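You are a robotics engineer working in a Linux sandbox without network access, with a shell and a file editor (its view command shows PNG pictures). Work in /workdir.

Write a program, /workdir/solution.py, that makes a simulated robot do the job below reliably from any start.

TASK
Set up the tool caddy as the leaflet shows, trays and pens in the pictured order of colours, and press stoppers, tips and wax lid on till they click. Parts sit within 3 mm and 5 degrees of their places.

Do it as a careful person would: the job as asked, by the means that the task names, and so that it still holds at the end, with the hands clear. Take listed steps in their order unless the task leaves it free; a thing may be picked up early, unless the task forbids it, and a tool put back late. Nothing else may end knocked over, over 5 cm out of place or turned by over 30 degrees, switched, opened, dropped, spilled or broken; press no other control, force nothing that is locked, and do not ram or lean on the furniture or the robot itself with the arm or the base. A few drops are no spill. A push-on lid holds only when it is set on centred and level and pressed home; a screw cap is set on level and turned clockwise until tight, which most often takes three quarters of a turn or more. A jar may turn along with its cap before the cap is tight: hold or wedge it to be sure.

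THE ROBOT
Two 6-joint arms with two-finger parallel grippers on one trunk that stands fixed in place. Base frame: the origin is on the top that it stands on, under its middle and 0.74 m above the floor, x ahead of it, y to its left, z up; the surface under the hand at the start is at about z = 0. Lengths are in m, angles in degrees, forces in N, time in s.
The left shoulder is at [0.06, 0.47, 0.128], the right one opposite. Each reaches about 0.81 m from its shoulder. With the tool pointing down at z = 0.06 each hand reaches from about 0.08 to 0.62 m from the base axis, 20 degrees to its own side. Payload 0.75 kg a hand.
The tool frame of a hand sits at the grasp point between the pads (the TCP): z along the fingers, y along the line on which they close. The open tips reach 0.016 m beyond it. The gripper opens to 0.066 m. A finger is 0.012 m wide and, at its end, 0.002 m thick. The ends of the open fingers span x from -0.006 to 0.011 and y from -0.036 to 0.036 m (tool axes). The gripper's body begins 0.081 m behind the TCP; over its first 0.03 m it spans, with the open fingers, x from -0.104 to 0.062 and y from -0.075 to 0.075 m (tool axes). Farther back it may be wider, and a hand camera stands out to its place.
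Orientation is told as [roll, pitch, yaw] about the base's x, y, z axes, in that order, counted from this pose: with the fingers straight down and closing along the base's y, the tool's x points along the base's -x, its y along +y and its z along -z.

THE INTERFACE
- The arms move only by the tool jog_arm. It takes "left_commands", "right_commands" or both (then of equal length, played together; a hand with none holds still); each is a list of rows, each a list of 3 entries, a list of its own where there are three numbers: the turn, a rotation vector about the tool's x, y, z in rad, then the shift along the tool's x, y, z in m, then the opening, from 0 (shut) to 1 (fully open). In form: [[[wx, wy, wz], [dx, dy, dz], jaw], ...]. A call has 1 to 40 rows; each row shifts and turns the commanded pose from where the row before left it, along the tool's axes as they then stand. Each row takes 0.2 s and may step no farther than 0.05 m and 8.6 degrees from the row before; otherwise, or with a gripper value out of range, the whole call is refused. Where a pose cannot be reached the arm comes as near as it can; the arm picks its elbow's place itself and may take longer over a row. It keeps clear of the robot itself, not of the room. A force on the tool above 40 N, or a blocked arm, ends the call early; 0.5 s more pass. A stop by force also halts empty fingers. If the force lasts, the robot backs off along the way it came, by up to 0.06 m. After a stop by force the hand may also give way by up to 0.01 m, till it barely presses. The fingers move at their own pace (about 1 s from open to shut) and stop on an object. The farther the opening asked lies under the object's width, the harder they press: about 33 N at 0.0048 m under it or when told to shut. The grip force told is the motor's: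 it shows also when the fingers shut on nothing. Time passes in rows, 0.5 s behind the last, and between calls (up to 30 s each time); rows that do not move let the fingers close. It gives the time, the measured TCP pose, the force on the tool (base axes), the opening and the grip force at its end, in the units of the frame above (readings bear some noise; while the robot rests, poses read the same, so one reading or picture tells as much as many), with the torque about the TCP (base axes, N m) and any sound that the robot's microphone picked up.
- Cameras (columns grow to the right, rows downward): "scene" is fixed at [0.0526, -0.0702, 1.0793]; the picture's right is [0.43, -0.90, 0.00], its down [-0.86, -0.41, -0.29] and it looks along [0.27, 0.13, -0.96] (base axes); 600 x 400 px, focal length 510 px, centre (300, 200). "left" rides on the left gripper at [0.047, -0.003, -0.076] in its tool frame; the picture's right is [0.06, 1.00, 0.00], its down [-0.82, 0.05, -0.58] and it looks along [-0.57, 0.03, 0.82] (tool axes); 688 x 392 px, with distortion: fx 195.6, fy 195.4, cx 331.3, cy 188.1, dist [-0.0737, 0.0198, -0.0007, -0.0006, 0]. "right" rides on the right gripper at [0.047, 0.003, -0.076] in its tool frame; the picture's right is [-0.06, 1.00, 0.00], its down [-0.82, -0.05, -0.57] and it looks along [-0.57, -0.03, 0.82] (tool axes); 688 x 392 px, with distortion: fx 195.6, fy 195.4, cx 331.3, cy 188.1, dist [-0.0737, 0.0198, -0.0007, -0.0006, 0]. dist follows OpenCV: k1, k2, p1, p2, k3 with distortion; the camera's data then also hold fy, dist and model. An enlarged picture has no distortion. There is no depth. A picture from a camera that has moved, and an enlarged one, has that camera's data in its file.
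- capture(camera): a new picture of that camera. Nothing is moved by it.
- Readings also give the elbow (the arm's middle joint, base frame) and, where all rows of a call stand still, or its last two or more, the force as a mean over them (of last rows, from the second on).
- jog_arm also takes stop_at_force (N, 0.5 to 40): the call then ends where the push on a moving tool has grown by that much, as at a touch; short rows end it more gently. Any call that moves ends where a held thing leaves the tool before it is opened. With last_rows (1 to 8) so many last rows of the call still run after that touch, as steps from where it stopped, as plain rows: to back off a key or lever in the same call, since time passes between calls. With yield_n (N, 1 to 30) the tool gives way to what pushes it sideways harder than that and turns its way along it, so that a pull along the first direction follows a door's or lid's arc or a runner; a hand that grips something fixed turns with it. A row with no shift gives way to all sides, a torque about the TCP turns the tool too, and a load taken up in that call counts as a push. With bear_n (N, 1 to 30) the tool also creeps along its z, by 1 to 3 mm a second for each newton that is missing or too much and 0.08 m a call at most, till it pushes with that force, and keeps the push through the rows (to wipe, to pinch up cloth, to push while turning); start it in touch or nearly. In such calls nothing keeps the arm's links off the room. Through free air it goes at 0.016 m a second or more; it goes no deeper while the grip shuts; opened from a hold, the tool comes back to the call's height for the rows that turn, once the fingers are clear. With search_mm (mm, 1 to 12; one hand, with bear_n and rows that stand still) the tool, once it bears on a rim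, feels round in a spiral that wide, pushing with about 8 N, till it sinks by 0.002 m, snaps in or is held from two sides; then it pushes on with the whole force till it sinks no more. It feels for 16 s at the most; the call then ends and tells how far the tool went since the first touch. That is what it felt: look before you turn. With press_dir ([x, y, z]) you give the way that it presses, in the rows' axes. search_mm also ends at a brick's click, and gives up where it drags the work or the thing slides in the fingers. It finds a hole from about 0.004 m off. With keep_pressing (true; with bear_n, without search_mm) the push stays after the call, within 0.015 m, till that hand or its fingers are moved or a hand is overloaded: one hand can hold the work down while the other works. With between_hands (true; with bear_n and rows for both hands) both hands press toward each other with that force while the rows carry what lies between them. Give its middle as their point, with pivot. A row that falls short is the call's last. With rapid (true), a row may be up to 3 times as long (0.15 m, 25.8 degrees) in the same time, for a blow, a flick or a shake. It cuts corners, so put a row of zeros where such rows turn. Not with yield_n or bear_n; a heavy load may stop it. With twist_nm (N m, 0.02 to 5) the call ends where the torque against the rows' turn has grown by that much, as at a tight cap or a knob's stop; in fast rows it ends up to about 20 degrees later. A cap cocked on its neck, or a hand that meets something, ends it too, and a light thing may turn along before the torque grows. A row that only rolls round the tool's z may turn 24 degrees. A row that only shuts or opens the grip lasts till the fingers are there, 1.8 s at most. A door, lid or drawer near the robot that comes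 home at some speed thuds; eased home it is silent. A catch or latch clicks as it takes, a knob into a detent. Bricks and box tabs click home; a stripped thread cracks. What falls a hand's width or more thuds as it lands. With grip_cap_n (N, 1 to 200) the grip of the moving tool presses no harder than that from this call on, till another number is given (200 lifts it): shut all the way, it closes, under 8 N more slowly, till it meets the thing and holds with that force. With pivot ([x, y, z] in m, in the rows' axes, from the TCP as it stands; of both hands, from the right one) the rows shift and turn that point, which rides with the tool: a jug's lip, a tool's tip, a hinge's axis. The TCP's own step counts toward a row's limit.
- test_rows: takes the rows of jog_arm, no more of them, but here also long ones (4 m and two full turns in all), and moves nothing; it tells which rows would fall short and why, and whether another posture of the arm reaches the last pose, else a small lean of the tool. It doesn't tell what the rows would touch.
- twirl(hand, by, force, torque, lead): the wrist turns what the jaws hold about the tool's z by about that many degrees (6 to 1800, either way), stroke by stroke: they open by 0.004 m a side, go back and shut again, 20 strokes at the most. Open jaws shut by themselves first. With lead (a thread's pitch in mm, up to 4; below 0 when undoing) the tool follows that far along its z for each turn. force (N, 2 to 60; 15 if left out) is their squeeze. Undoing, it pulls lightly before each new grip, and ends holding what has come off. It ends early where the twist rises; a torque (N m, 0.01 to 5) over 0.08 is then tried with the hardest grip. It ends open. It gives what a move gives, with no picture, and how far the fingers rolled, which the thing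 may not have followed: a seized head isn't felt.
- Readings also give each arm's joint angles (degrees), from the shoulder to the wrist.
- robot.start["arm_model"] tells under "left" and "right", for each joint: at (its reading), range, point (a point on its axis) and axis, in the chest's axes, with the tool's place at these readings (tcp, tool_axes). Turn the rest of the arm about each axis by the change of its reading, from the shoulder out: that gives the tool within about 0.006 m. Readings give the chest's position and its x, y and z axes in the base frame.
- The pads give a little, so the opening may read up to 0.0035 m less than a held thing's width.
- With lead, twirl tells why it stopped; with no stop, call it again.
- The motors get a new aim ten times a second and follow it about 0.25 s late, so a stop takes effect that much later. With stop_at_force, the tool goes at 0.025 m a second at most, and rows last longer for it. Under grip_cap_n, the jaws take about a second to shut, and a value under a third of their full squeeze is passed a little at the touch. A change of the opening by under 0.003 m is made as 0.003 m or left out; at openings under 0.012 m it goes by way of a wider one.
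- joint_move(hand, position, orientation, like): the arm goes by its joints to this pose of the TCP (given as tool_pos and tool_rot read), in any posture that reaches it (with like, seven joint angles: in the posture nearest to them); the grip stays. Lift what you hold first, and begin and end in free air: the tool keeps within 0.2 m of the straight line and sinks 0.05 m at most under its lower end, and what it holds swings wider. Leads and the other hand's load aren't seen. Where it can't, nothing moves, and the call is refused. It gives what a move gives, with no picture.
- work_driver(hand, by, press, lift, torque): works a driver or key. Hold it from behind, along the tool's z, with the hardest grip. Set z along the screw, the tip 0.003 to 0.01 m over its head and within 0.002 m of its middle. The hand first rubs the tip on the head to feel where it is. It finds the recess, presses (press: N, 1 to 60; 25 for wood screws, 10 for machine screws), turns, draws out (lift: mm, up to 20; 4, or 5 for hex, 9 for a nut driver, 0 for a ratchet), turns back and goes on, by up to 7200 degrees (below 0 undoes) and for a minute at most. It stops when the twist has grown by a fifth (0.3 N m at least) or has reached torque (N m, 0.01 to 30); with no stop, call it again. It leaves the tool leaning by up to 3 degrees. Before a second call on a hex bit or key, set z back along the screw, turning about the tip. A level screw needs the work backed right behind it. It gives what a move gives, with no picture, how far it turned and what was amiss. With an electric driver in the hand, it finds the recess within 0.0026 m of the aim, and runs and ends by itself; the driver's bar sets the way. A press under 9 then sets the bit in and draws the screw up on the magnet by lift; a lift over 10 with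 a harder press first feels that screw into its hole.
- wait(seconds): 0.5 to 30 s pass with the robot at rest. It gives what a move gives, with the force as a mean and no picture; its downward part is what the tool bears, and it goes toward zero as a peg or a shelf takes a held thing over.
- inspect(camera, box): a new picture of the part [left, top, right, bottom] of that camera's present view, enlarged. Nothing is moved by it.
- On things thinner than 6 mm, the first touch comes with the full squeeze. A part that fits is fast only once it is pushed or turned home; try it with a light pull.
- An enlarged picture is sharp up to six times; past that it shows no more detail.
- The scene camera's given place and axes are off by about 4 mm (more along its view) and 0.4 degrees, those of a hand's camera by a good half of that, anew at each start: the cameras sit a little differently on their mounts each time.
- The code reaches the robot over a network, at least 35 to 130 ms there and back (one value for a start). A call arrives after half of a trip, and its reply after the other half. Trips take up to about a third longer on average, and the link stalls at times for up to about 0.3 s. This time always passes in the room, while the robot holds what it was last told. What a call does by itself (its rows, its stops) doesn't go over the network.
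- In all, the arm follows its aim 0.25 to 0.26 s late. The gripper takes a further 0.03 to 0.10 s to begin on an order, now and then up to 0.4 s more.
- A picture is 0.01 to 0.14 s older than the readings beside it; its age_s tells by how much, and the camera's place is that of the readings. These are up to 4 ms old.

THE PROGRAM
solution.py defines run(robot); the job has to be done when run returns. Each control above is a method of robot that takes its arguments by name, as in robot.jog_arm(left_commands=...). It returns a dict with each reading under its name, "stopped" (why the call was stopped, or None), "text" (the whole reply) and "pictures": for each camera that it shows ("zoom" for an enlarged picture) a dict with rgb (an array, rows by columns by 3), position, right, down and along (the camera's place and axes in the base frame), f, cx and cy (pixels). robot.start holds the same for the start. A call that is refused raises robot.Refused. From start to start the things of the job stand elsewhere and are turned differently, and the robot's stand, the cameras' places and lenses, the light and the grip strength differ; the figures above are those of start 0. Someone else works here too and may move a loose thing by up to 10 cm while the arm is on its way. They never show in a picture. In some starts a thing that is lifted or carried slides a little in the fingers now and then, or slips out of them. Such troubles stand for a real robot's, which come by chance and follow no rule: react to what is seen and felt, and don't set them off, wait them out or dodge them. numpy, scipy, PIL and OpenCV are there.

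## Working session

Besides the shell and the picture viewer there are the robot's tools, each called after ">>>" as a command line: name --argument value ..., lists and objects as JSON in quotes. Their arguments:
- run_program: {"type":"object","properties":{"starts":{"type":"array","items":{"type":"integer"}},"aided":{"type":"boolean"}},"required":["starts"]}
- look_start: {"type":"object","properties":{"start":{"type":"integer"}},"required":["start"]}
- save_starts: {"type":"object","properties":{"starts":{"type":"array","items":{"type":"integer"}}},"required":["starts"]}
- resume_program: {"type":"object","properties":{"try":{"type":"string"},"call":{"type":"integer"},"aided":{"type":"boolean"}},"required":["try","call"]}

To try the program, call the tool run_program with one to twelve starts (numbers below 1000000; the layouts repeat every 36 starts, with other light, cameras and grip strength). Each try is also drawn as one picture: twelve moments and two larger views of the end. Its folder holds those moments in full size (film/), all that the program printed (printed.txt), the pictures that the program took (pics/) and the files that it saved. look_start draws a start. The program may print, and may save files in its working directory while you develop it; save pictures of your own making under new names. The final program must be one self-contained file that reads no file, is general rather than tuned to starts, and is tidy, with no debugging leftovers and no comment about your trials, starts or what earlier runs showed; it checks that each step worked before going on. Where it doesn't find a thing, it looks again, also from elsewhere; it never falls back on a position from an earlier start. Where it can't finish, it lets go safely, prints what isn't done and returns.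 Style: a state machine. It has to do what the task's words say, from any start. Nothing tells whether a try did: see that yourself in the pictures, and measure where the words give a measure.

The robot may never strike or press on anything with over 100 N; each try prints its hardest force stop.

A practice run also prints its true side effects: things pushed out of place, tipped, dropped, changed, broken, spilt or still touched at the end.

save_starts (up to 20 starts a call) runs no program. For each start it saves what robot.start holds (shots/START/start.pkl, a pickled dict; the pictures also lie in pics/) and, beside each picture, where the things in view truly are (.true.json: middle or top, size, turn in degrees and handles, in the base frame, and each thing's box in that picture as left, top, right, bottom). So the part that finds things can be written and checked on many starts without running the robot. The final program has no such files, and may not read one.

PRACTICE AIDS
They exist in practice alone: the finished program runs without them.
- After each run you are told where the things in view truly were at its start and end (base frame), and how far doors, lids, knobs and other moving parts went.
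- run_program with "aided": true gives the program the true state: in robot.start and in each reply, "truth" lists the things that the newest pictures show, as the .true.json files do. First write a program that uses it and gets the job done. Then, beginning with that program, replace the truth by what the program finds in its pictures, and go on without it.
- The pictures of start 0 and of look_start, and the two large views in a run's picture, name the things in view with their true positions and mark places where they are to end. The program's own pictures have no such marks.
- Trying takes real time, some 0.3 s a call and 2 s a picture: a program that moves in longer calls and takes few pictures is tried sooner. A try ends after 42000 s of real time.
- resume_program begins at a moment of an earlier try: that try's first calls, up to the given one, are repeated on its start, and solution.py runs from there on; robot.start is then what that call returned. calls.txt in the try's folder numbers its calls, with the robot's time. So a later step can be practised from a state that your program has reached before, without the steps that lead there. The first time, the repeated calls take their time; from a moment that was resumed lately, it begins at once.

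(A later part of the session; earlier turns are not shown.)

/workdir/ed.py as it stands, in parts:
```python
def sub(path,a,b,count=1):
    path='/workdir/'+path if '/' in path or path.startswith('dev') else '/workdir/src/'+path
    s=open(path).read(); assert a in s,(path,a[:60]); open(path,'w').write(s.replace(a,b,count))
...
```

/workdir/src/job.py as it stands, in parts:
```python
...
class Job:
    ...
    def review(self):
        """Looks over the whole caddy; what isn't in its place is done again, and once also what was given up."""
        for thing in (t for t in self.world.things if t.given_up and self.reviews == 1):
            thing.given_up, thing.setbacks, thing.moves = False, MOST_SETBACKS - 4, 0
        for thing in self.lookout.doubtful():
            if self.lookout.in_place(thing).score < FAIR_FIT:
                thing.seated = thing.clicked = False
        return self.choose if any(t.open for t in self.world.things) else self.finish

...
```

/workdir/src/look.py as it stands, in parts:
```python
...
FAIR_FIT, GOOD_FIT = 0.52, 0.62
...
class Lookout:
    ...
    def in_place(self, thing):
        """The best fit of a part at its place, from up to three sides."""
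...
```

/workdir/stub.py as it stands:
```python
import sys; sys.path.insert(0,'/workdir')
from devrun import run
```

```bash
cd /workdir && cat src/look.py
```

```text
from plan import *

# ------------------------------------------------------------ looking about

SWEEP = [(0.2, 0.06), (0.27, 0.25), (0.38, 0.43), (0.45, 0.61)]
LANES = [(0.33, -0.25), (0.52, -0.42), (0.17, -0.12), (0.42, -0.33)]
FAIR_FIT, GOOD_FIT = 0.52, 0.62
GOOD_MERIT, SURE_MERIT = 1.55, 1.87


class Lookout:
    """Takes the hand cameras where they can see, and keeps the world up to date."""

    def __init__(self, world):
        self.world, self.arms = world, world.arms
        self.calibration = Calibration(self.arms)
        self.sweeps, self.refuted = 0, []

    def sweep(self):
        """Pictures of the whole table from high above; each sweep stands a little elsewhere."""
        views, lanes = [], LANES[self.sweeps % len(LANES)]
        self.sweeps += 1
        for arm, y in zip(self.arms, np.add(lanes, self.world.middle)):
            for eye, target in SWEEP:
                q = arm.solve(arm.aimed([eye, y, 0.39], [target, y, 0], X))
                if self.world.reach(arm, q, None if arm.thing else FULL_OPENING):
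                    views += [arm.zoom([left, 0, left + 260, 148]) for left in (20, 214, 408)]
            if arm.grey is None:
                arm.grey = table_grey([v for v in views if v.arm is arm])
        return views

    def watch(self, target, distance, tilts, skip=(), facing=None, used=None, arms=None):
        """Takes a camera to where it sees the target, and gives that arm.

        It prefers a short way, a view against facing, and one unlike those in used, to which it is added.
        """
        options = []
        for arm in arms or [a for a in self.arms if a.thing] or self.arms:
            found, roomy = self.world.vantages(arm, target, distance, tilts, skip, 0.07)
            for q, way in found:
                cost = np.abs(q - arm.q) @ [0.4, 0.3, 0.3, 0.1, 0.1, 0.06] + 0.3 * strain(arm, arm.tool(q))
                cost += sum(max(0, way @ other - 0.9) * 20 for other in used or ())
                options.append((cost if facing is None else cost - 4 * way @ facing, arm, q, way, roomy))
        for _, arm, q, way, roomy in sorted(options, key=lambda o: o[0]):
            if roomy(q) and self.world.reach(arm, q):
                if used is not None:
                    used.append(way)
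                return arm
        raise Setback("no camera can get a view there")

    # The caddy

    def rough_caddies(self, views):
        """Where each arm's views of a sweep show the caddy, the surest first."""
        found = [caddy_guess([v for v in views if v.arm is arm], (0.05, -0.5), (0.65, 0.6)) for arm in self.arms]
        found = [T for score, T in sorted(found, key=lambda f: -f[0]) if score > 0.45]
        if not found:
            raise Setback("the caddy is not in sight")
        return found

    def calibrate(self, arm, distances, lowest, count):
        """Looks at the caddy from postures that differ as much as they can, and learns the arm's errors."""
        world, calibration = self.world, self.calibration
        options = []
        for distance in distances:
            found, roomy = world.vantages(arm, apply(world.caddy, [0, 0, 0.04]), distance, (0, 15, 30, 45), (), lowest)
            options += [q for q, _ in found]
        known = [q for a, q, *_ in calibration.sightings if a is arm]
        chosen = []
        while options and len(chosen) < count:
            apart = (np.array(options)[:, None] - (known + chosen or [arm.q])) * [2, 2, 1, 1, 1, 0.5]
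            q = options.pop(int(np.argmax(np.linalg.norm(apart, axis=2).min(1))))
            if roomy(q):
                chosen.append(q)
        for q in sorted(chosen, key=lambda q: q[5] * (1 if arm.q[5] < 0 else -1)):
            if not world.reach(arm, q):
                continue
            view = arm.look(apply(world.caddy, CADDY.corners * [1.25, 1.35, 1]))
            mask = cover(view, [block_corners(b) for b in world.fixtures()[-1:]]) | finger_mask(view)
            fit = fit_caddy(view, CADDY.group, world.caddy, 0.02, mask) if calibration.places else Fit(world.caddy)
            if fit.score < 0.8:
                fit = best_fit([fit, seek_caddy(view, CADDY.group, world.caddy, mask)])
            trace_fit("calibrate", view, fit, world.caddy)
            if fit.score > 0.75:
                if not calibration.places or calibration.moved(view, fit):
                    calibration.begin(fit.T)
                calibration.add(view, fit)
                world.caddy = calibration.caddy

    def calibrated(self, least):
        return all(sum(s[0] is arm for s in self.calibration.sightings) >= least for arm in self.arms)

    def caddy_in(self, view, doubt, others=()):
        """Takes the caddy's pose from a close view, as the arm's present posture has it; tells whether it is there."""
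        world = self.world
        guess, blockers = Calibration.standing(world.caddy), view.held + list(others)
        prior = spread([doubt, doubt, 0.0008], [0.25, 0.25, doubt * 500])
        fit = fit_pose([view], world.assembly(), guess, prior, doubt + 0.002, blockers, [finger_mask(view)])
        trace_fit("caddy", view, fit, world.caddy)
        if fit.score > GOOD_FIT:
            world.put_caddy(fit.T)
        return fit.score > GOOD_FIT

    def find_caddy(self):
        """Looks for the caddy round where it last stood."""
        world, used = self.world, []
        for distance in (0.34, 0.4, 0.28):
            arm = self.watch(apply(world.caddy, [0, 0, 0.04]), distance, (0, 15, 30), world.things, used=used)
            view = arm.look(world.caddy[:3, 3] + level(circle(0.24, count=8), 0))
            mask = finger_mask(view) | cover(view, [apply(T, shape.vertices) for shape, T in view.held], 4)
            fit = fit_caddy(view, world.assembly(), world.caddy, 0.012, mask)
            if fit.score < 0.8:
                fit = best_fit([fit, seek_caddy(view, world.assembly(), world.caddy, mask)])
            trace_fit("find caddy", view, fit, world.caddy)
            if fit.score > GOOD_FIT:
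                world.put_caddy(Calibration.standing(fit.T))
                return
        raise Setback("the caddy is not in sight")

    # The leaflet

    def find_leaflet(self, views):
        """Finds the leaflet, and the wall behind it, in the views of a sweep."""
        world = self.world
        for view in views:
            view.pose = view.arm.camera(view.q)
        T, score = find_leaflet([v for v in views if v.pose[0, 3] > 0.3])
        trace("leaflet", score, T[:3, 3] * 1000)
        if score < 0.4:
            raise Setback("the leaflet is not in sight")
        world.leaflet = T
        behind = apply(T, SHEET[1] * Y)[0]
        world.wall = find_wall(views, [world.screen(v) for v in views], behind, world.middle) or behind + 0.03

    def read_orders(self):
        """The colours of the trays and of the pens as the leaflet shows them, from left to right."""
        leaflet, used = self.world.leaflet, []
        row = apply(leaflet, on_sheet([(40, 200), (385, 200), (385, 297), (40, 297)]))
        best = {TRAY: (None, 0.0), PEN: (None, 0.0)}
        for _ in range(5):
            arm = self.watch(row.mean(0), 0.3, (15, 30, 45, 60), facing=leaflet[:3, 2], used=used)
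            view = arm.look(row)
            for kind, drawn in ((TRAY, TRAYS_DRAWN), (PEN, PENS_DRAWN)):
                best[kind] = max(best[kind], read_order(view, leaflet, kind, drawn), key=lambda o: o[1])
            trace("orders", view.number, *best.values())
            if all(sure > 0.8 for _, sure in best.values()):
                break
        if any(sure < 0.2 for _, sure in best.values()):
            raise Setback("the leaflet's colours can't be read")
        return best[TRAY][0], best[PEN][0]

    # The parts

    def find_parts(self, views, least=GOOD_MERIT):
        """Notes where the views of a sweep show the parts whose places aren't known."""
        world = self.world
        missing = [t for t in world.things if t.T is None]
        for kind, colour in sorted(dict.fromkeys((t.kind, t.colour) for t in missing), key=lambda k: k[1] == "white"):
            masks = [world.screen(v) for v in views]
            for rests in (kind.rests[:1], kind.rests):
                things = [t for t in missing if (t.kind, t.colour) == (kind, colour) and t.T is None]
                fits = [f for v, mask in zip(views, masks) if things for f in sightings(v, kind, colour, mask, rests)]
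                for fit in fits:
                    fit.middle = apply(fit.T, kind.middle)
                    fit.merit -= 0.2 * sum(k is kind and np.linalg.norm(fit.middle - m) < 0.02 for k, m in self.refuted)
                for fit in sorted(fits, key=lambda f: -f.merit):
                    taken = any(t.kind is kind and t.T is not None and np.linalg.norm(fit.middle - t.middle) < 0.02
                                for t in world.things)
                    if things and fit.merit > least and world.in_area(fit.middle) and not taken:
                        trace("found", kind.name, colour, fit.merit, fit.middle * 1000)
                        world.put(things.pop(0), fit.T)

    def examine(self, thing):
        """Takes close looks at a loose part till its pose is plain; if it has gone, wider ones round its place."""
        world, kind = self.world, thing.kind
        size, misses, used = np.linalg.norm(kind.half), 0, []
        for _ in range(6):
            distance, within = (0.3, 0.16) if misses else (0.15 + size, 0.02)
            middle = thing.middle
            arm = self.watch(middle + 0.012 * Z, distance, (0, 15, 30), [thing], used=used)
            view = arm.look(middle + level(circle(size + within, count=8), 0))
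            mask = world.screen(view, [thing])
            fits = sightings(view, kind, thing.colour, mask, kind.rests, middle, within)
            stayed = judged(view, kind, fit_resting(view, kind, thing.T, 0.003, mask), 0.7, mask)
            fit = max(fits + [stayed] * (stayed.score > 0.75), key=lambda f: f.merit, default=None)
            trace("examine", thing.name, view.number, *[f"{f.merit:.2f}/{f.lead:.2f}" for f in fits + [stayed]])
            if fit and fit.merit > GOOD_MERIT:
                trace_fit("examine " + thing.name, view, fit, thing.T)
                same_way_up = abs(fit.T[2, 2] - thing.T[2, 2]) < 0.5
                world.put(thing, fit.T)
                if not misses and same_way_up and fit.lead > 0.04 and fit.score > (0.8, 0.72)[len(used) > 2]:
                    return True
                misses = 0
            else:
                misses += 1
                if misses > 2:
                    break
        self.refuted.append((kind, thing.middle))
        thing.T = None
        return False

    def lying(self, arm, thing):
        """Fits a part that lies under the open hand."""
        view = arm.look(thing.corners(0.008))
        fit = fit_resting(view, thing.kind, thing.T, 0.003, finger_mask(view), self.world.bodies([thing]), 0.0008)
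        trace_fit("lying " + thing.name, view, fit, thing.T)
        return fit

    def held(self, arm, doubt=0.0003):
        """Measures the hold on a part, which is known to within doubt unless it has slid; tells whether it was seen."""
        kind = arm.thing.kind
        view = arm.look(apply(arm.tool() @ arm.hold, kind.corners + 0.004 * np.sign(kind.corners - kind.middle)))
        tool, pads = arm.tool(view.q), inv(arm.hold) @ pose(None, FINGER_END)
        fingers = [(finger_shapes(view.opening + 0.003), tool)]

        def fit_from(turned, shift, turn, slide=0.0, twin=np.eye(4)):
            guess = tool @ arm.hold @ pads @ pose(ry(turned * RAD)) @ inv(pads) @ twin
            prior = spread([shift, min(shift, 0.001), shift], [min(turn, 2), turn, min(turn, 2)], inv(twin) @ pads)
            return fit_pose([view], kind.group, guess, freed(prior, 4 * turn * (kind is TIP)),
                            min(0.003, 0.001 + shift), fingers, slide=slide)

        fit = fit_from(0, doubt, 1500 * doubt)
        trace_fit("held " + arm.thing.name, view, fit, tool @ arm.hold)
        for enough, turns, slides in ((0.85, (0, -12, 12, -25, 25), (0, 0.008)),
                                      (GOOD_FIT, range(-70, 71, 10), (0.006, 0.016))):
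            if fit.score < enough:
                tries = [fit_from(turned, 0.004, 6, slide) for turned in turns for slide in slides]
                best = best_fit(tries + [fit_from(0, 0.004, 6, 0.006, twin) for twin in kind.twins if kind is PEN])
                if best.score > fit.score + 0.12:
                    fit = best
                    trace_fit("slid " + arm.thing.name, view, best, tool @ arm.hold)
        if fit.score > FAIR_FIT:
            arm.hold = inv(tool) @ fit.T
        return fit.score > FAIR_FIT

    def host_in(self, view, host):
        """The pose of the part that a held part goes on; as it was last seen, where the held one hides it."""
        prior = spread([0.0006, 0.0006, 0.00002], [1.5, 1.5, 0.1] if host.kind is PEN else 0.6)
        blockers = self.world.bodies([host]) + view.held
        fit = fit_pose([view], host.kind.group, host.T, prior, 0.003, blockers, [finger_mask(view)])
        trace_fit("host " + host.name, view, fit, host.T)
        if sum(map(len, fit.traces)) < 30:
            return host.T
        if fit.score < FAIR_FIT:
            raise Setback(f"the {host.name} isn't as it should be")
        return fit.T

    def seated_in(self, view, thing):
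        """Fits a part at its place on the caddy."""
        aside = 0.002 if thing.kind is TIP else 0.001
        prior = freed(spread([aside, aside, 0.002], 2.5), 10 * (thing.kind is TIP))
        guesses = [thing.T @ pose(rz(turn * RAD)) for turn in ((0, -15, 15) if thing.kind is TIP else (0,))]
        blockers, masks = self.world.bodies([thing]), [finger_mask(view)]
        fit = best_fit(fit_pose([view], thing.kind.group, T, prior, 0.003, blockers, masks) for T in guesses)
        trace_fit("seated " + thing.name, view, fit, thing.kind.nearest(self.world.place_of(thing), fit.T))
        return fit

    def in_place(self, thing):
        """The best fit of a part at its place, from up to three sides."""
        best, used, tilts = Fit(thing.T), [], (30, 45) if thing.kind is TIP else (45, 60)
        while len(used) < 3 and best.score < 0.8:
            arm = self.watch(thing.middle + 0.02 * Z, 0.16, tilts, [thing], used=used)
            view = arm.look(thing.corners(0.025))
            before = self.world.caddy
            self.caddy_in(view, 0.002, [] if thing.seated else [(thing.kind.shape, thing.T)])
            change = self.world.caddy @ inv(before)
            best.T, thing.T = change @ best.T, thing.T if thing.seated else change @ thing.T
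            best = best_fit([best, self.seated_in(view, thing)])
        return best

    def blade(self, tip):
        """How far a seated tip's blade is turned from where it was thought to be, as seen from straight above."""
        arm = self.watch(tip.middle + 0.012 * Z, 0.125, (0, 10, 20, 30), [tip], facing=10 * Z)
        view = arm.look(tip.corners(0.002))
        fit = self.seated_in(view, tip)
        if fit.score < FAIR_FIT:
            raise Setback("its blade can't be made out")
        return blade_turn(view, shifted(tip.T, (apply(fit.T, tip.kind.middle) - tip.middle) * [1, 1, 0]))

    def doubtful(self):
        """The seated parts that two views of the whole caddy don't bear out."""
        world, used = self.world, []
        left = [t for t in world.things if t.seated]
        for _ in range(2):
            middle, front = apply(world.caddy, [0, 0, 0.06]), -world.caddy[:3, 1]
            arm = self.watch(middle, 0.28, (30, 45), world.things, facing=front, used=used)
            view = arm.look(np.vstack([apply(world.caddy, CADDY.corners)] + [t.corners() for t in left]))
            if not self.caddy_in(view, 0.003):
                self.find_caddy()
                continue
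            fits = [(t, self.seated_in(view, t)) for t in left]
            left = [t for t, fit in fits if fit.score < 0.7 or gap(fit.T, t.T)[0] > 0.003]
            if not left:
                break
        return left
```

```bash
cd /workdir && cat src/world.py && cat devrun.py && cat rs.py && cat ed.py
```

```text
from sight import *

# ------------------------------------------------------ the room and routes

FIRST_MARGIN, TRAVEL_MARGIN = 0.045, 0.018
CLUTTER_HEIGHT, NEAREST_WALL = 0.12, 0.65
MAP_LOW, MAP_HIGH, MAP_CELL = np.array([-0.1, -0.85]), np.array([0.85, 0.95]), 0.004


def block(T, low, high):
    """An obstacle: the pose of a box's middle and half its size."""
    return T @ pose(None, np.add(low, high) / 2), np.subtract(high, low) / 2


def block_corners(box):
    return apply(box[0], box_points(-box[1], box[1], 10.0))


def beam(a, b, radius):
    along = unit(b - a)
    side = unit(np.cross(along, [0.01, 0.02, 1]))
    return block(pose(np.c_[along, side, np.cross(along, side)], a), [-radius] * 3,
                 [np.linalg.norm(b - a) + radius, radius, radius])


def distances(P, boxes):
    """The distance from each point to the nearest box; inside one, it is below zero."""
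    frames, halves = np.array([b[0] for b in boxes]), np.array([b[1] for b in boxes])
    beyond = np.abs((P - frames[:, None, :3, 3]) @ frames[:, :3, :3]) - halves[:, None]
    return (np.linalg.norm(np.maximum(beyond, 0), axis=2) + np.minimum(beyond.max(2), 0)).min(0)


HAND_BODY = np.vstack([box_points(low, high, 0.02) for low, high in HAND_BOXES])


def hand_points(opening):
    """Points over the hand in its own frame, and the room that each one needs."""
    heights = np.array([15.3, 9, 2, -8, -20, -32, -45, -62]) * MM
    fingers = np.stack([finger_corners(opening, side, heights).reshape(2, -1, 3) for side in (-1, 1)], 1)
    fingers = np.vstack([(fingers[0] + s * (fingers[1] - fingers[0])).reshape(-1, 3) for s in (0, 1 / 3, 2 / 3, 1)])
    need = np.r_[0.0008 + 0.07 * (FINGER_END[2] - fingers[:, 2]), np.full(len(HAND_BODY), 0.008)]
    return np.vstack([fingers, HAND_BODY]), need


class World:
    """What is known of the table, and routes for the arms that keep clear of it."""

    def __init__(self, arms):
        self.arms, self.things = arms, []
        self.caddy = self.leaflet = self.clutter = None
        self.middle, self.wall = 0.0, NEAREST_WALL
        self.pen_rest = {}
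        self.margin = FIRST_MARGIN
        self.random = np.random.default_rng(0)
        self.hands, self.open_hand = {}, hand_points(FULL_OPENING)[0][::3]

    def other(self, arm):
        return self.arms[arm is self.arms[0]]

    def fixtures(self):
        """The robot's mast and feet, and the leaflet."""
        star = [rz(turn * RAD) for turn in (0, 45, 90, 135)]
        boxes = [block(pose(R), [-0.051, -0.021, 0], [0.051, 0.021, 0.033]) for R in star]
        boxes += [block(np.eye(4), [-0.034, -0.034, 0], [0.034, 0.034, 0.095]),
                  block(np.eye(4), [-0.022, -0.022, 0], [0.022, 0.022, 1.2])]
        for arm in self.arms:
            foot = arm.chain.shoulder * [1, 1, 0]
            boxes += [block(pose(R, foot), [-0.1, -0.042, 0], [0.1, 0.042, 0.015]) for R in star]
            boxes.append(block(pose(None, foot), [-0.06, -0.06, 0], [0.06, 0.06, 0.17]))
        if self.leaflet is not None:
            boxes.append(block(self.leaflet, [-0.216, -0.006, -0.17], [0.216, 0.303, 0.006]))
        return boxes

    def surroundings(self):
        """The wall, and the room that other kits' leaflets take on either side."""
        sheets = [pose(SHEET_LEAN, [self.wall - before, self.middle + side, 0])
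                  for before, side in ((0.23, -0.9), (0.38, 0.97))]
        return ([block(np.eye(4), [self.wall - 0.005, -2, 0], [self.wall + 0.5, 2, 2])]
                + [block(T, [-0.3, -0.006, -0.17], [0.3, 0.303, 0.03]) for T in sheets])

    def in_area(self, point):
        """Whether a point lies in this job's part of the table."""
        return -0.05 < point[0] < self.wall and abs(point[1] - self.middle) < 0.63

    def arm_blocks(self, arm, q):
        """The boxes round an arm in a posture."""
        _, points, tool = arm.chain.frames(q)
        return ([beam(points[1], points[2], 0.05), beam(points[2], points[3], 0.045),
                 block(tool, [-0.03, -0.06, -0.08], [0.03, 0.06, 0.016])] + [block(tool, *b) for b in HAND_BOXES])

    def caddy_blocks(self):
        if self.caddy is None:
            return []
        return [block(self.caddy, [-0.132, -0.083, 0], [0.132, 0.083, 0.018]),
                block(self.caddy, [-0.132, 0.03, 0], [0.054, 0.083, 0.034])]

    def obstacles(self, arm, skip=()):
        """The boxes that an arm has to keep clear of once the other one is parked."""
        boxes = self.fixtures() + self.surroundings() + self.caddy_blocks() + sum(self.pen_rest.values(), [])
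        boxes += self.arm_blocks(self.other(arm), self.other(arm).parking)
        return boxes + [t.block(t.T) for t in self.things if t.T is not None and t not in skip and t is not arm.thing]

    def free(self, P, boxes):
        """The distance from each point to the table, the boxes and whatever else stands about."""
        low, high = P.min(0) - 0.1, P.max(0) + 0.1
        spans = [(T[:3, 3], np.abs(T[:3, :3]) @ half) for T, half in boxes]
        near = [box for box, (at, span) in zip(boxes, spans) if (at + span > low).all() and (at - span < high).all()]
        room = np.minimum(P[:, 2], distances(P, near) if near else 0.1)
        if self.clutter is None:
            return room
        beside = sample(self.clutter, (P[:, :2] - MAP_LOW) / MAP_CELL)
        return np.minimum(room, np.hypot(beside, np.maximum(P[:, 2] - CLUTTER_HEIGHT, 0)))

    def room(self, arm, q, boxes, opening, load=None, care=1.0):
        """How much more room than care times its need the arm has at q; load is the points of what it holds."""
        key = round(opening, 3)
        if key not in self.hands:
            self.hands[key] = hand_points(key)
        P, need = self.hands[key]
        _, joints, T = arm.chain.frames(q + arm.zeros)
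        forearm = apply(arm.stand, joints[3] + np.linspace(0, 0.8, 8)[:, None] * (joints[2] - joints[3]))
        if load is not None:
            P, need = np.vstack([P, load]), np.r_[need, np.full(len(load), 0.002)]
        P, need = np.vstack([apply(arm.stand @ T, P), forearm]), np.r_[care * need, np.full(len(forearm), 0.05)]
        return float(min((self.free(P, boxes) - need).min(), self.barred(apply(T, self.open_hand))))

    def barred(self, P):
        """How far these points of a hand stay outside the domes that the robot keeps clear round its feet and mast."""
        domes = np.array([[*arm.chain.shoulder[:2], 0.08, 0.121] for arm in self.arms] + [[0, 0, 0.1, 0.06]])
        d = P - domes[:, None, :3]
        d[..., 2] = np.maximum(d[..., 2], 0)
        return (np.linalg.norm(d, axis=2).min(1) - domes[:, 3]).min()

    def route(self, arm, goal, opening, boxes):
        """Joint readings that take the arm to the goal with room to spare, or None."""
        load = apply(arm.hold, arm.thing.kind.skin) if arm.thing else None
        room = lambda q: self.room(arm, q, boxes, opening, load)

        def way_out(q):
            T, best = arm.tool(q), (room(q), [q])
            for way in (Z, unit(Z - T[:3, 2]), -T[:3, 2], unit(Z + unit((arm.chain.shoulder - T[:3, 3]) * [1, 1, 0]))):
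                path, least = [q], min(room(q), 0) - 0.002
                while best[0] < self.margin and len(path) < 16:
                    step = arm.solve(shifted(T, way * 0.012 * len(path)), 0)
                    if step is None or np.abs(step - path[-1]).max() > 0.4 or room(step) < least:
                        break
                    path = path + [step]
                    best = max(best, (room(step) - 0.0002 * len(path), path), key=lambda b: b[0])
            return best

        (first, up), (last, down) = way_out(arm.q), way_out(goal)
        margin = min(self.margin, first, last) - 0.003

        def clear(a, b):
            count = int(np.abs(b - a) @ [0.6, 0.6, 0.45, 0.2, 0.25, 0.12] / 0.025) + 2
            return all(room(a + (b - a) * k / count) >= margin for k in self.random.permutation(np.arange(1, count)))

        a, b = up[-1], down[-1]
        for vias in self.detours(arm, a, b):
            stops = [a] + vias + [b]
            if all(room(q) >= margin for q in vias) and all(clear(p, q) for p, q in zip(stops, stops[1:])):
                corners = [q for via in vias for q in (via, via)]
                return up[1:] + [a] * (len(up) > 1) + corners + [b] * (len(down) > 1) + down[::-1]
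        return None

    def reach(self, arm, goal, opening=None):
        """Takes an arm to a posture, after the other one has been parked; tells whether there was a way."""
        path = None if goal is None else self.route(arm, goal, max(arm.width, opening or 0), self.obstacles(arm))
        if path is not None:
            self.park(self.other(arm))
            arm.follow(path + [goal], opening)
        return path is not None

    def travel(self, arm, tool, opening=None):
        """Takes an arm to a pose of its tool."""
        if not self.reach(arm, arm.solve(tool, 0), opening):
            trace("no way", arm.name, arm.q / RAD, tool[:3, 3] * 1000, arm.solve(tool, 0) is not None)
            raise Setback("there is no free way")

    def lowest(self, arm):
        """The tool's pose straight below its present one at which the part in the hand is about to touch."""
        boxes, load, tool = self.obstacles(arm), apply(arm.hold, arm.thing.kind.skin), arm.tool()
        while True:
            q = arm.solve(shifted(tool, -0.002 * Z), 0)
            if q is None or self.room(arm, q, boxes, arm.width, load) <= -0.002:
                return tool
            tool = shifted(tool, -0.002 * Z)

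    def park(self, arm):
        if np.abs(arm.q - arm.parking).max() > 5 * RAD:
            other = self.other(arm)
            path = self.route(arm, arm.parking, arm.width, self.obstacles(arm) + self.arm_blocks(other, other.q))
            if path is None:
                raise Setback(f"the {arm.name} arm can't get clear")
            arm.follow(path + [arm.parking])

    def detours(self, arm, a, b):
        """Lists of stops between two postures, the shortest first."""
        yield []
        raised = lambda q, by: arm.solve(shifted(arm.tool(q), by))
        options = []
        for height in (0.03, 0.06, 0.1, 0.15, 0.22):
            for back in (0, 0.07, 0.14):
                by = np.array([-back, 0, height])
                options += [[raised(a + (b - a) * s, by)] for s in (0.5, 0.25, 0.75)]
                options += [[raised(a, by)], [raised(b, by)], [raised(a, by), raised(b, by)]]
        for _ in range(150):
            stops = a + (b - a) * np.sort(self.random.random((2, 1)), 0)
            stops += self.random.normal([0, -0.3, 0, 0, 0, 0], 0.35, (2, 6))
            options.append([arm.solve(arm.tool(q)) for q in stops])
        length = lambda vias: np.linalg.norm(np.diff([a] + vias + [b], axis=0) * [3, 3, 3, 1, 1, 1], axis=1).sum()
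        hubs = [arm.parking] + [arm.solve(pose(TOOL_DOWN, [0.3, arm.chain.shoulder[1] * s, 0.3])) for s in (0.6, 0.2)]
        for hub in (hub for hub in hubs if hub is not None):
            options += [[hub], [np.r_[hub[:3], a[3:]], np.r_[hub[:3], b[3:]]]]
        yield from sorted((vias for vias in options if all(q is not None for q in vias)), key=length)

    def in_sight(self, eye, point, boxes):
        """Whether no box stands between the eye and the point."""
        steps = np.linspace(0.012, 0.4, 50)
        line = point + steps[steps < np.linalg.norm(eye - point), None] * unit(eye - point)
        return distances(line, boxes).min() > 0.001

    def vantages(self, arm, target, distance, tilts, skip=(), lowest=0.0):
        """Postures from which the camera sees a target, with the direction from the target to the camera."""
        boxes, found = self.obstacles(arm), []
        screens = self.obstacles(arm, skip)
        for tilt in tilts:
            for bearing in range(0, 360, 30) if tilt else [0]:
                way = rz(bearing * RAD) @ ry(tilt * RAD) @ Z
                eye = target + distance * way
                if self.in_sight(eye, target, screens):
                    poses = [arm.aimed(eye, target, rz(roll * RAD) @ X) for roll in range(10, 360, 30)]
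                    found += [(arm.solve(T), way) for T in poses if T[2, 3] > lowest]
        found = [(q, way) for q, way in found if q is not None]
        return found, lambda q: self.room(arm, q, boxes, FULL_OPENING) > self.margin + 0.003

    def screen(self, view, skip=(), caddy=True):
        """The pixels of a view that the robot, the leaflet, the caddy and the known parts cover."""
        boxes = self.fixtures() + (self.caddy_blocks() if caddy else [])
        boxes += self.arm_blocks(self.other(view.arm), self.other(view.arm).parking)
        _, joints, _ = view.arm.chain.frames(view.q)
        bodies = [block_corners(b) for b in boxes + [beam(joints[1], joints[2], 0.045)]]
        bodies += [apply(t.T, t.kind.hull) for t in self.things if t.T is not None and t not in skip]
        return cover(view, bodies, 2) | finger_mask(view)

    def put(self, thing, T):
        """Notes where a part lies, and the piece of the rest under a pen that lies on it."""
        thing.T = T
        if thing.kind is PEN and abs(T[2, 2]) < 0.1 and abs(T[2, 3] - PEN_REST_FLOOR - 0.007) < 0.003:
            foot = pose(rz(heading(T[:3, 2])), T[:3, 3] * [1, 1, 0])
            self.pen_rest[thing] = [block(foot, [x0, -0.03, 0], [x1, 0.03, z]) for x0, x1, z in PEN_REST]
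        if self.clutter is not None:
            self.unclutter(thing)

    def put_caddy(self, T):
        """Notes where the caddy stands, with what is seated on it."""
        for thing in self.things:
            if thing.seated:
                thing.T = T @ inv(self.caddy) @ thing.T
        self.caddy = T

    def postpone(self, thing):
        """Lets the other parts of its kind go first."""
        kinds = [t.kind for t in self.things]
        self.things.sort(key=lambda t: (kinds.index(t.kind), t is thing))

    def place_of(self, thing):
        """The pose that a part is to have."""
        host = thing.host
        return (self.caddy if not host else host.T if host.seated else self.place_of(host)) @ thing.seat

    def bodies(self, skip=()):
        """The shapes and poses of the caddy and what is seated on it."""
        return [(CADDY.shape, self.caddy)] + [(t.kind.shape, t.T) for t in self.things if t.seated and t not in skip]

    def assembly(self):
        """The same in the caddy's own frame."""
        return [(shape, inv(self.caddy) @ T) for shape, T in self.bodies()]

    def map_clutter(self, views, caddies):
        """Notes where coloured things stand that aren't the job's; the caddy may have had any of these poses."""
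        shape = tuple(((MAP_HIGH - MAP_LOW) / MAP_CELL).astype(int)[::-1])
        own = [block_corners(b) for b in sum(self.pen_rest.values(), [])] + [apply(T, CADDY.corners) for T in caddies]
        masks = [cv2.dilate(self.screen(v) | cover(v, own), np.ones((19, 19), np.uint8)) for v in views]
        image, seen = flatten(views, pose(None, np.r_[MAP_LOW, 0]), shape, MAP_CELL, masks)
        _, saturation, value = hsv(image)
        there = (seen & (saturation > 0.33) & (value > 0.2)).astype(np.uint8)
        there = cv2.morphologyEx(there, cv2.MORPH_OPEN, np.ones((3, 3), np.uint8))
        self.clutter = cv2.distanceTransform(1 - there, cv2.DIST_L2, 5) * MAP_CELL

    def unclutter(self, thing):
        """Forgets a patch of clutter that has turned out to be this part."""
        there = (self.clutter == 0).astype(np.uint8)
        count, labels = cv2.connectedComponents(there)
        for cells in (np.argwhere(labels == k) for k in range(1, count)):
            away = distances(level(MAP_LOW + cells[:, ::-1] * MAP_CELL, thing.middle[2]), [thing.block(thing.T)])
            if away.min() < 0.005 and away.max() < 0.05:
                there[tuple(cells.T)] = 0
        self.clutter = cv2.distanceTransform(1 - there, cv2.DIST_L2, 5) * MAP_CELL
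"""dev harness: traces, checkpoints and resuming"""
import sys,os,pickle,glob,time,traceback,json
sys.path.insert(0,'/workdir/src')
import cv2; cv2.setNumThreads(1)
import tracing, job as J, parts
from job import *
np.set_printoptions(precision=2,suppress=True,linewidth=200)
class Proxy:
    def __init__(s,robot): s.r=robot; s.Refused=robot.Refused; s.start=robot.start; s.n=0; s.t=robot.start.get('t',0); s.last=robot.start
    def __getattr__(s,name):
        f=getattr(s.r,name)
        def call(**k):
            if name=='jog_arm' and DROP.get('job') is not None:
                r=inject(s,f,k)
                if r is not None: return r
            s.n+=1; r=f(**k)
            if 't' in r and 'left_tool_pos' in r: s.t=r['t']; s.last=r; s.moved=s.n
            if r.get('truth'): tracing.ON['truth']=r['truth']
            return r
        return call
DROP={}
def inject(s,f,k):
    job=DROP['job']; arm=job.arm; rows=k.get(arm.name+'_commands')
    if not rows or not arm.thing or len(rows)<3: return None
    n=max(1,int(len(rows)*DROP['rng'].uniform(0.15,0.95))); T=arm.tool()
    at=[]
    for w,d,_ in rows: T=nudged(T,np.r_[d,w]); at.append(apply(T@arm.hold,arm.thing.kind.middle))
    over=lambda p:distances(np.array([[p[0],p[1],0.01]]),job.world.caddy_blocks())[0]<0.03+arm.thing.kind.half.max()
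    if not DROP.get('anywhere'):
        while n>0 and over(at[n-1]): n-=1
    DROP['job']=None
    if n==0: return None
    key=arm.name+'_commands'; f(**{key:rows[:n]}); f(**{key:[[[0,0,0],[0,0,0],min(1,(arm.width+0.014)/0.066)]]}); r=dict(f(**{key:[[[0,0,0],[0,0,0],rows[0][2]]]})); s.n+=3; s.t=r['t']
    tracing.log('    INJECTED drop of',arm.thing.name,'at',(at[n-1]*1000).round(),'row',n,'of',len(rows)); DROP['done'].add(arm.thing.name)
    r['stopped']='injected slip'; return r
NAMED={k:v for k,v in vars(parts).items() if isinstance(v,Kind)}
class Out(pickle.Pickler):
    def persistent_id(s,o):
        if isinstance(o,Proxy): return 'robot'
        if isinstance(o,Kind): return [k for k,v in NAMED.items() if v is o][0]
class In(pickle.Unpickler):
    robot=None
    def persistent_load(s,i): return s.robot if i=='robot' else NAMED[i]
def save(job,state,p):
    os.makedirs('states',exist_ok=True)
    for v in job.views or []: v.cache={}
    job.world.hands={}
    for a in job.arms: a.reply={k:v for k,v in a.reply.items() if k!='pictures'}
    Out(open(f'states/{p.n:04d}_{state.__name__}.pkl','wb')).dump((job,state.__name__,p.n,tracing.ON['n']))
def load(path,robot=None):
    u=In(open(path,'rb')); u.robot=robot; return u.load()
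def run(robot):
    tracing.ON['print']=True; p=Proxy(robot); t0=time.time(); conf=json.load(open('/workdir/conf.json'))
    if conf.get('resume') and robot.start.get('t',1)>0:
        job,name,p.n,tracing.ON['n']=load(conf['resume'],p); state=getattr(job,conf.get('state') or name)
        if conf.get("exec"): exec(conf["exec"],dict(globals(),job=job,p=p))
    else: job=Job(p); state=job.start
    while state:
        save(job,state,p)
        tracing.log(f'[{p.n} t={p.t:.0f} cpu={time.process_time():.0f}] {state.__name__} {job.thing.name if job.thing and state.__name__ in ("locate","insert","check") else ""}')
        if conf.get('stop') and eval(conf['stop']): break
        if conf.get('drop'):
            DROP.setdefault('rng',np.random.default_rng(int(abs(robot.start['left_wrist_force'][1]*1000+robot.start['pictures']['scene']['position'][0]*1e5)))); DROP.setdefault('done',set()); DROP['anywhere']=conf.get('anywhere')
            DROP['job']=job if state.__name__=='carry' and job.thing.name not in DROP['done'] and DROP['rng'].random()<conf['drop'] else None
        try: state=state()
        except Exception as why:
            tracing.log('    SETBACK',job.thing and job.thing.name,why,'at',' < '.join(f'{f.name}:{f.lineno}' for f in traceback.extract_tb(why.__traceback__)[:0:-1]),f'call {p.n}')
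            Out(open(f'states/{p.n:04d}_setback.pk','wb')).dump((job,'setback',p.n,tracing.ON['n']))
            if not isinstance(why,(Setback,robot.Refused)): tracing.log(traceback.format_exc()); break
            state=job.setback(why)
            if conf.get('halt') and eval(conf['halt']): break
    job.report()
# rs.py RUN CALL [stop expression] [exec]: sets up a resume
import sys,glob,json
run=sorted(glob.glob(f'/workdir/runs/{int(sys.argv[1].split(":")[0]):03d}_start{sys.argv[1].split(":")[1] if ":" in sys.argv[1] else "*"}'))[0]
c=sys.argv[2]; name=None
if ':' in c: c,name=c.split(':')
f=sorted(glob.glob(f'{run}/states/{int(c):04d}_{name or "*"}.pk*'))
print(f)
json.dump(dict(resume=f[0],stop=sys.argv[3] if len(sys.argv)>3 else '',exec=sys.argv[4] if len(sys.argv)>4 else '',state=sys.argv[5] if len(sys.argv)>5 else ''),open('/workdir/conf.json','w'))
def sub(path,a,b,count=1):
    path='/workdir/'+path if '/' in path or path.startswith('dev') else '/workdir/src/'+path
    s=open(path).read(); assert a in s,(path,a[:60]); open(path,'w').write(s.replace(a,b,count))
def between(path,a,b,new):
    """replace from the start of a up to (not including) b"""
    path='/workdir/src/'+path; s=open(path).read(); i=s.index(a); j=s.index(b,i) if b else len(s); open(path,'w').write(s[:i]+new+s[j:])
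```

```bash
cd /workdir && cat > e1.py <<'EOF'
from ed import *
sub('look.py','if fit.score < 0.7 or gap(fit.T, t.T)[0] > 0.003]','if fit.score < 0.8 or gap(fit.T, t.T)[0] > 0.003]')
sub('job.py','if self.lookout.in_place(thing).score < FAIR_FIT:','if self.lookout.in_place(thing).score < GOOD_FIT:')
EOF
python e1.py && cp stub.py solution.py && cat conf.json && cat dg.py && cat tr.sh
```

```text
{"halt":"sum(t.setbacks for t in job.world.things)+job.setbacks>7"}
# dg.py RUN[:start]: digest of the notable lines of the traces
import sys,glob,re
a=sys.argv[1].split(':'); low=float(sys.argv[2]) if len(sys.argv)>2 else 0.66
for run in sorted(glob.glob(f'/workdir/runs/{int(a[0]):03d}_start{a[1] if len(a)>1 else "*"}')):
    print('==',run.split('/')[-1]); head=''; shown=None; last=''; who=''
    for l in open(run+'/trace.txt'):
        l=l.rstrip().replace('-of-the-','-').replace(' of the ',' ').replace('    . ',' ')
        if l.startswith('['):
            p=l.split(); st=p[3]; head=f'{p[0][1:]} {st}'
            if st=='locate': who=' '.join(p[4:])
            if st in('turn','search','replan','release','abandon') or (st,last) in(('align','press'),('plan','check')): print(head,'|',who)
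            last=st; continue
        m=re.match(r' fit (\S+) (\S+)',l)
        if 'SETBACK' in l or 'Error' in l or 'no way' in l or (l.startswith(' >>') and 'snap' not in l and 'click' not in l) or (m and (float(m[2])<low or 'slid' in m[1] and max(map(abs,map(float,re.findall(r'-?\d+\.\d',l.split('[',1)[1]))))>3)):
            print(head,l.strip()[:150])
#!/bin/bash
# tr.sh RUN[:start] [grep -v pattern]
r=${1%%:*}; s=${1#*:}; [ "$s" = "$1" ] && s='*'
cat /workdir/runs/$(printf %03d $r)_start$s/trace.txt | sed 's/-of-the-/-/; s/ of the / /; s/^    \. / /' | uniq | grep -vE "${2:-^\$}" | cut -c1-${3:-140}
```

>>> run_program --starts '[1082,1341]'

```text
start 1082: the program ran to its end; ended at 1040 s after 658 calls; force stops 0; side effects: none; picture: runs/041_start1082/film.png
truly, at the start (base frame, m): tool caddy middle [0.349, -0.027, 0.017], turned -92.0 degrees; spouted tray middle [0.382, 0.427, 0.009], turned -54.0 degrees; spouted tray middle [0.219, 0.173, 0.009], turned 8.0 degrees; spouted tray middle [0.626, 0.252, 0.009], turned 124.0 degrees; spouted tray middle [0.172, 0.042, 0.009], turned -85.0 degrees; resin pen middle [0.242, -0.365, 0.019], turned -89.0 degrees; resin pen middle [0.24, -0.267, 0.019], turned -89.0 degrees; resin pen middle [0.241, -0.317, 0.019], turned -89.0 degrees; wax pot middle [0.196, -0.169, 0.011], turned -74.0 degrees; spout stopper middle [0.473, 0.225, 0.005], turned 123.0 degrees; spout stopper middle [0.295, 0.273, 0.005], turned 56.0 degrees; spout stopper middle [0.297, 0.369, 0.005], turned 62.0 degrees; spout stopper middle [0.403, 0.156, 0.005], turned -137.0 degrees; placer tip middle [0.47, -0.004, 0.007], turned -161.0 degrees; placer tip middle [0.421, -0.272, 0.007], turned -159.0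 degrees; wax pot lid middle [0.449, -0.21, 0.006], turned -147.0 degrees
truly, at the end (base frame, m): tool caddy middle [0.349, -0.027, 0.017], turned -92.0 degrees; spouted tray middle [0.325, 0.069, 0.021], turned -92.0 degrees; spouted tray middle [0.324, 0.005, 0.021], turned -92.0 degrees; spouted tray middle [0.322, -0.058, 0.021], turned -92.0 degrees; spouted tray middle [0.321, -0.122, 0.021], turned -92.0 degrees; resin pen middle [0.41, 0.067, 0.068], turned -165.0 degrees; resin pen middle [0.408, 0.008, 0.068], turned -154.0 degrees; resin pen middle [0.407, -0.053, 0.068], turned 65.0 degrees; wax pot middle [0.404, -0.124, 0.023], turned 75.0 degrees; spout stopper middle [0.362, 0.068, 0.029], turned 89.0 degrees; spout stopper middle [0.358, -0.124, 0.029], turned -92.0 degrees; spout stopper middle [0.361, 0.004, 0.029], turned 88.0 degrees; spout stopper middle [0.359, -0.059, 0.029], turned 88.0 degrees; placer tip middle [0.408, 0.008, 0.129], turned 89.0 degrees; placer tip middle [0.406, -0.052, 0.129], turned -92.0 degrees; placer tip middle [0.41, 0.067, 0.129], turned -92.0 degrees
lid of the wax pot: it has moved
The caddy is set up.

start 1341: the program ran to its end; ended at 923 s after 565 calls; force stops 0; side effects: none; picture: runs/041_start1341/film.png
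truly, at the start (base frame, m): tool caddy middle [0.25, -0.066, 0.017], turned -172.0 degrees; spouted tray middle [0.346, 0.302, 0.009], turned -71.0 degrees; spouted tray middle [0.461, 0.121, 0.009], turned -9.0 degrees; spouted tray middle [0.495, 0.407, 0.009], turned -119.0 degrees; spouted tray middle [0.304, 0.17, 0.009], turned -91.0 degrees; resin pen middle [0.236, -0.4, 0.019], turned -105.0 degrees; resin pen middle [0.261, -0.306, 0.019], turned -105.0 degrees; resin pen middle [0.248, -0.354, 0.019], turned -105.0 degrees; wax pot middle [0.19, -0.221, 0.011], turned -102.0 degrees; spout stopper middle [0.219, 0.144, 0.005], turned -100.0 degrees; spout stopper middle [0.247, 0.102, 0.005], turned 124.0 degrees; spout stopper middle [0.443, -0.049, 0.005], turned -6.0 degrees; spout stopper middle [0.318, 0.089, 0.005], turned 167.0 degrees; placer tip middle [0.398, 0.162, 0.007], turned -108.0 degrees; placer tip middle [0.266, -0.246, 0.007], turned 86.0 degrees; wax pot lid middle [0.137, 0.091, 0.006], turned -24.0 degrees
truly, at the end (base frame, m): tool caddy middle [0.25, -0.067, 0.017], turned -172.0 degrees; spouted tray middle [0.341, -0.029, 0.021], turned -172.0 degrees; spouted tray middle [0.278, -0.038, 0.021], turned -172.0 degrees; spouted tray middle [0.215, -0.046, 0.021], turned -172.0 degrees; spouted tray middle [0.151, -0.055, 0.021], turned -172.0 degrees; resin pen middle [0.354, -0.111, 0.068], turned -167.0 degrees; resin pen middle [0.294, -0.12, 0.068], turned 121.0 degrees; resin pen middle [0.235, -0.128, 0.068], turned -179.0 degrees; wax pot middle [0.163, -0.138, 0.023], turned 175.0 degrees; spout stopper middle [0.22, -0.082, 0.029], turned 8.0 degrees; spout stopper middle [0.157, -0.092, 0.029], turned -172.0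 degrees; spout stopper middle [0.283, -0.074, 0.029], turned -172.0 degrees; spout stopper middle [0.347, -0.065, 0.029], turned 8.0 degrees; placer tip middle [0.294, -0.12, 0.129], turned -172.0 degrees; placer tip middle [0.235, -0.128, 0.129], turned -173.0 degrees; placer tip middle [0.354, -0.111, 0.129], turned -173.0 degrees
The caddy is set up.
```

```bash
cd /workdir && cat chk.py; ls runs/041_start1082; python dg.py 41; ls runs/040_start1415/states | sed -n 95,135p; ./tr.sh 40:1415 | grep -n -A40 "locate orange" | head -80
```

```text
# chk.py: paste the "at the end" lines on stdin; prints the worst deviations
import sys,re,math,numpy as np
S={'spouted tray':([(x,-26) for x in(-96,-32,32,96)],21,360),'resin pen':([(x,58) for x in(-96,-36,24)],68,0),'wax pot':([(96,58)],23,0),'wax pot lid':([(96,58)],33,0),
   'spout stopper':([(x,11.1) for x in(-96,-32,32,96)],29,180),'placer tip':([(x,58) for x in(-96,-36,24)],129,180)}
for line in sys.stdin:
    I=re.findall(r'([a-z ]+) middle \[([^]]*)\], turned (-?[\d.]+)',line)
    if not I: continue
    I=[(n.strip(),np.array(eval(p))*1000,float(a)) for n,p,a in I]; _,c,ca=I[0]; co,si=math.cos(math.radians(ca)),math.sin(math.radians(ca)); w=[0,0,0]
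    for n,p,a in I[1:]:
        d=p-c; x,y=co*d[0]+si*d[1],-si*d[0]+co*d[1]; seats,z,m=S[n]
        w=np.maximum(w,[min(math.hypot(x-u,y-v) for u,v in seats),abs(p[2]-z),abs((a-ca+m/2)%m-m/2) if m else 0])
    print(len(I),'xy %.1f z %.0f yaw %.0f'%tuple(w))
calls.txt
film
film.png
fits
moves.pkl
pics
printed.txt
solution.py
states
trace.txt
views
== 041_start1082
374 pick fit 115_lying-lid-wax-pot 0.08 [-0.9 -1.6 -0.0][-0.0 0.1 -1.0]
374 pick SETBACK lid wax pot it has moved at take:109 < pick:131 call 376
491 align fit 144_slid-orange-pen 0.86 [0.3 -0.4 2.9][0.6 0.1 -4.8]
651 review fit 186_seated-tip-purple-pen 0.00 [0.1 0.2 0.0][0.0 -0.0 -0.4]
651 review fit 187_seated-tip-purple-pen 0.00 [0.1 0.2 -0.0][0.0 -0.0 -0.4]
== 041_start1341
259 align fit 088_slid-stopper-pink-tray 0.91 [0.1 -2.1 -0.9][-4.0 -0.1 -0.3]
403 align fit 125_slid-purple-pen 0.88 [0.5 -0.5 3.9][0.5 0.2 7.8]
404 replan | purple pen
559 review fit 169_seated-tip-orange-pen 0.00 [-0.1 -0.4 -0.0][-0.0 -0.0 0.1]
0350_press.pkl
0354_check.pkl
0356_choose.pkl
0356_locate.pkl
0358_pick.pkl
0358_plan.pkl
0369_carry.pkl
0370_align.pkl
0373_insert.pkl
0377_press.pkl
0382_check.pkl
0384_choose.pkl
0384_locate.pkl
0386_pick.pkl
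0386_plan.pkl
0393_set_down.pkl
0399_choose.pkl
0399_locate.pkl
0402_pick.pkl
0402_plan.pkl
0409_carry.pkl
0410_align.pkl
0413_insert.pkl
0419_press.pkl
0423_check.pkl
0425_choose.pkl
0425_locate.pkl
0431_pick.pkl
0431_plan.pkl
0440_carry.pkl
0441_align.pkl
0444_insert.pkl
0452_press.pkl
0456_align.pkl
0459_insert.pkl
0466_press.pkl
0470_check.pkl
0474_choose.pkl
0474_locate.pkl
0478_pick.pkl
0478_plan.pkl
439:[425 t=693 cpu=55] locate orange pen
440- examine orange pen 132 1.41/0.04
441- examine orange pen 133 1.98/0.12
442- fit 133_examine-orange-pen 0.98 [0.1 -2.6 -0.2][-0.0 0.2 0.3]
443- examine orange pen 134 1.97/0.18
444- fit 134_examine-orange-pen 0.97 [0.5 -0.8 0.6][-0.1 -0.0 -0.1]
445-[431 t=704 cpu=55] plan 
446- plan right True 13.80 [-0.7 -0.0 -0.7] [0.7 0.0 -0.7]
447-[431 t=704 cpu=56] pick 
448- fit 135_lying-orange-pen 0.93 [-2.0 0.7 0.2][-0.1 1.1 -0.0]
449- settle [-0.7 -0.2 -1.8]
450- settle [-1.1 -0.3 -1.7]
451- settle [0.2 -0.6 0.5]
452- width 12.60 32.60
453- fit 136_held-orange-pen 0.73 [1.4 -0.2 -0.5][1.1 -0.6 -0.1]
454- fit 136_slid-orange-pen 0.89 [-2.9 -0.5 0.7][7.5 0.8 -0.4]
455-[440 t=720 cpu=57] carry 
456-[441 t=725 cpu=57] align 
457- fit 137_held-orange-pen 0.79 [0.1 1.3 -1.0][0.5 -0.2 0.1]
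458- fit 138_caddy 0.92 [-0.5 -0.3 0.8][-0.2 0.4 -0.0]
459- fit 139_caddy 0.91 [-0.0 0.3 0.1][0.2 -0.1 -0.0]
460-[444 t=725 cpu=57] insert orange pen
461- settle [-0.2 -0.6 -1.9]
462- settle [-0.4 -1.4 -2.6]
463- settle [-0.2 -0.7 -3.5]
464- settle [0.4 -0.6 -3.0]
465- settle [-0.2 -0.4 -1.9]
466- miss [-2.3 -2.5 26.1] [-0.8 0.3 -0.4] force [4.0 3.9 6.7]
467- miss [-1.9 -5.8 26.2] [-2.2 0.4 -0.4] force [1.0 0.8 14.6]
468-[452 t=737 cpu=57] press 
469- miss [-1.9 -5.8 26.2] [-2.2 0.4 -0.4] force [1.0 0.8 14.6]
470- miss [-1.3 -2.9 26.2] [-0.4 -0.1 -0.2] force [-6.8 -8.4 4.5]
471- fit 140_held-orange-pen 0.59 [0.9 -0.5 -0.4][-0.5 -0.7 -0.0]
472- fit 140_slid-orange-pen 0.85 [0.8 -0.9 0.3][-0.7 -0.8 -8.3]
473- miss [-2.6 -3.4 31.3] [-0.0 0.9 -8.3] force [-8.9 -10.0 -2.4]
474-[456 t=742 cpu=58] align 
475- fit 141_held-orange-pen 0.81 [0.2 0.2 -0.2][0.0 -0.1 -0.0]
476- fit 142_caddy 0.94 [0.2 -0.0 -0.0][-0.1 0.2 -0.0]
477- fit 143_caddy 0.96 [0.0 0.3 0.1][0.3 -0.4 -0.0]
478-[459 t=742 cpu=58] insert orange pen
479- settle [0.2 0.1 -3.4]
```

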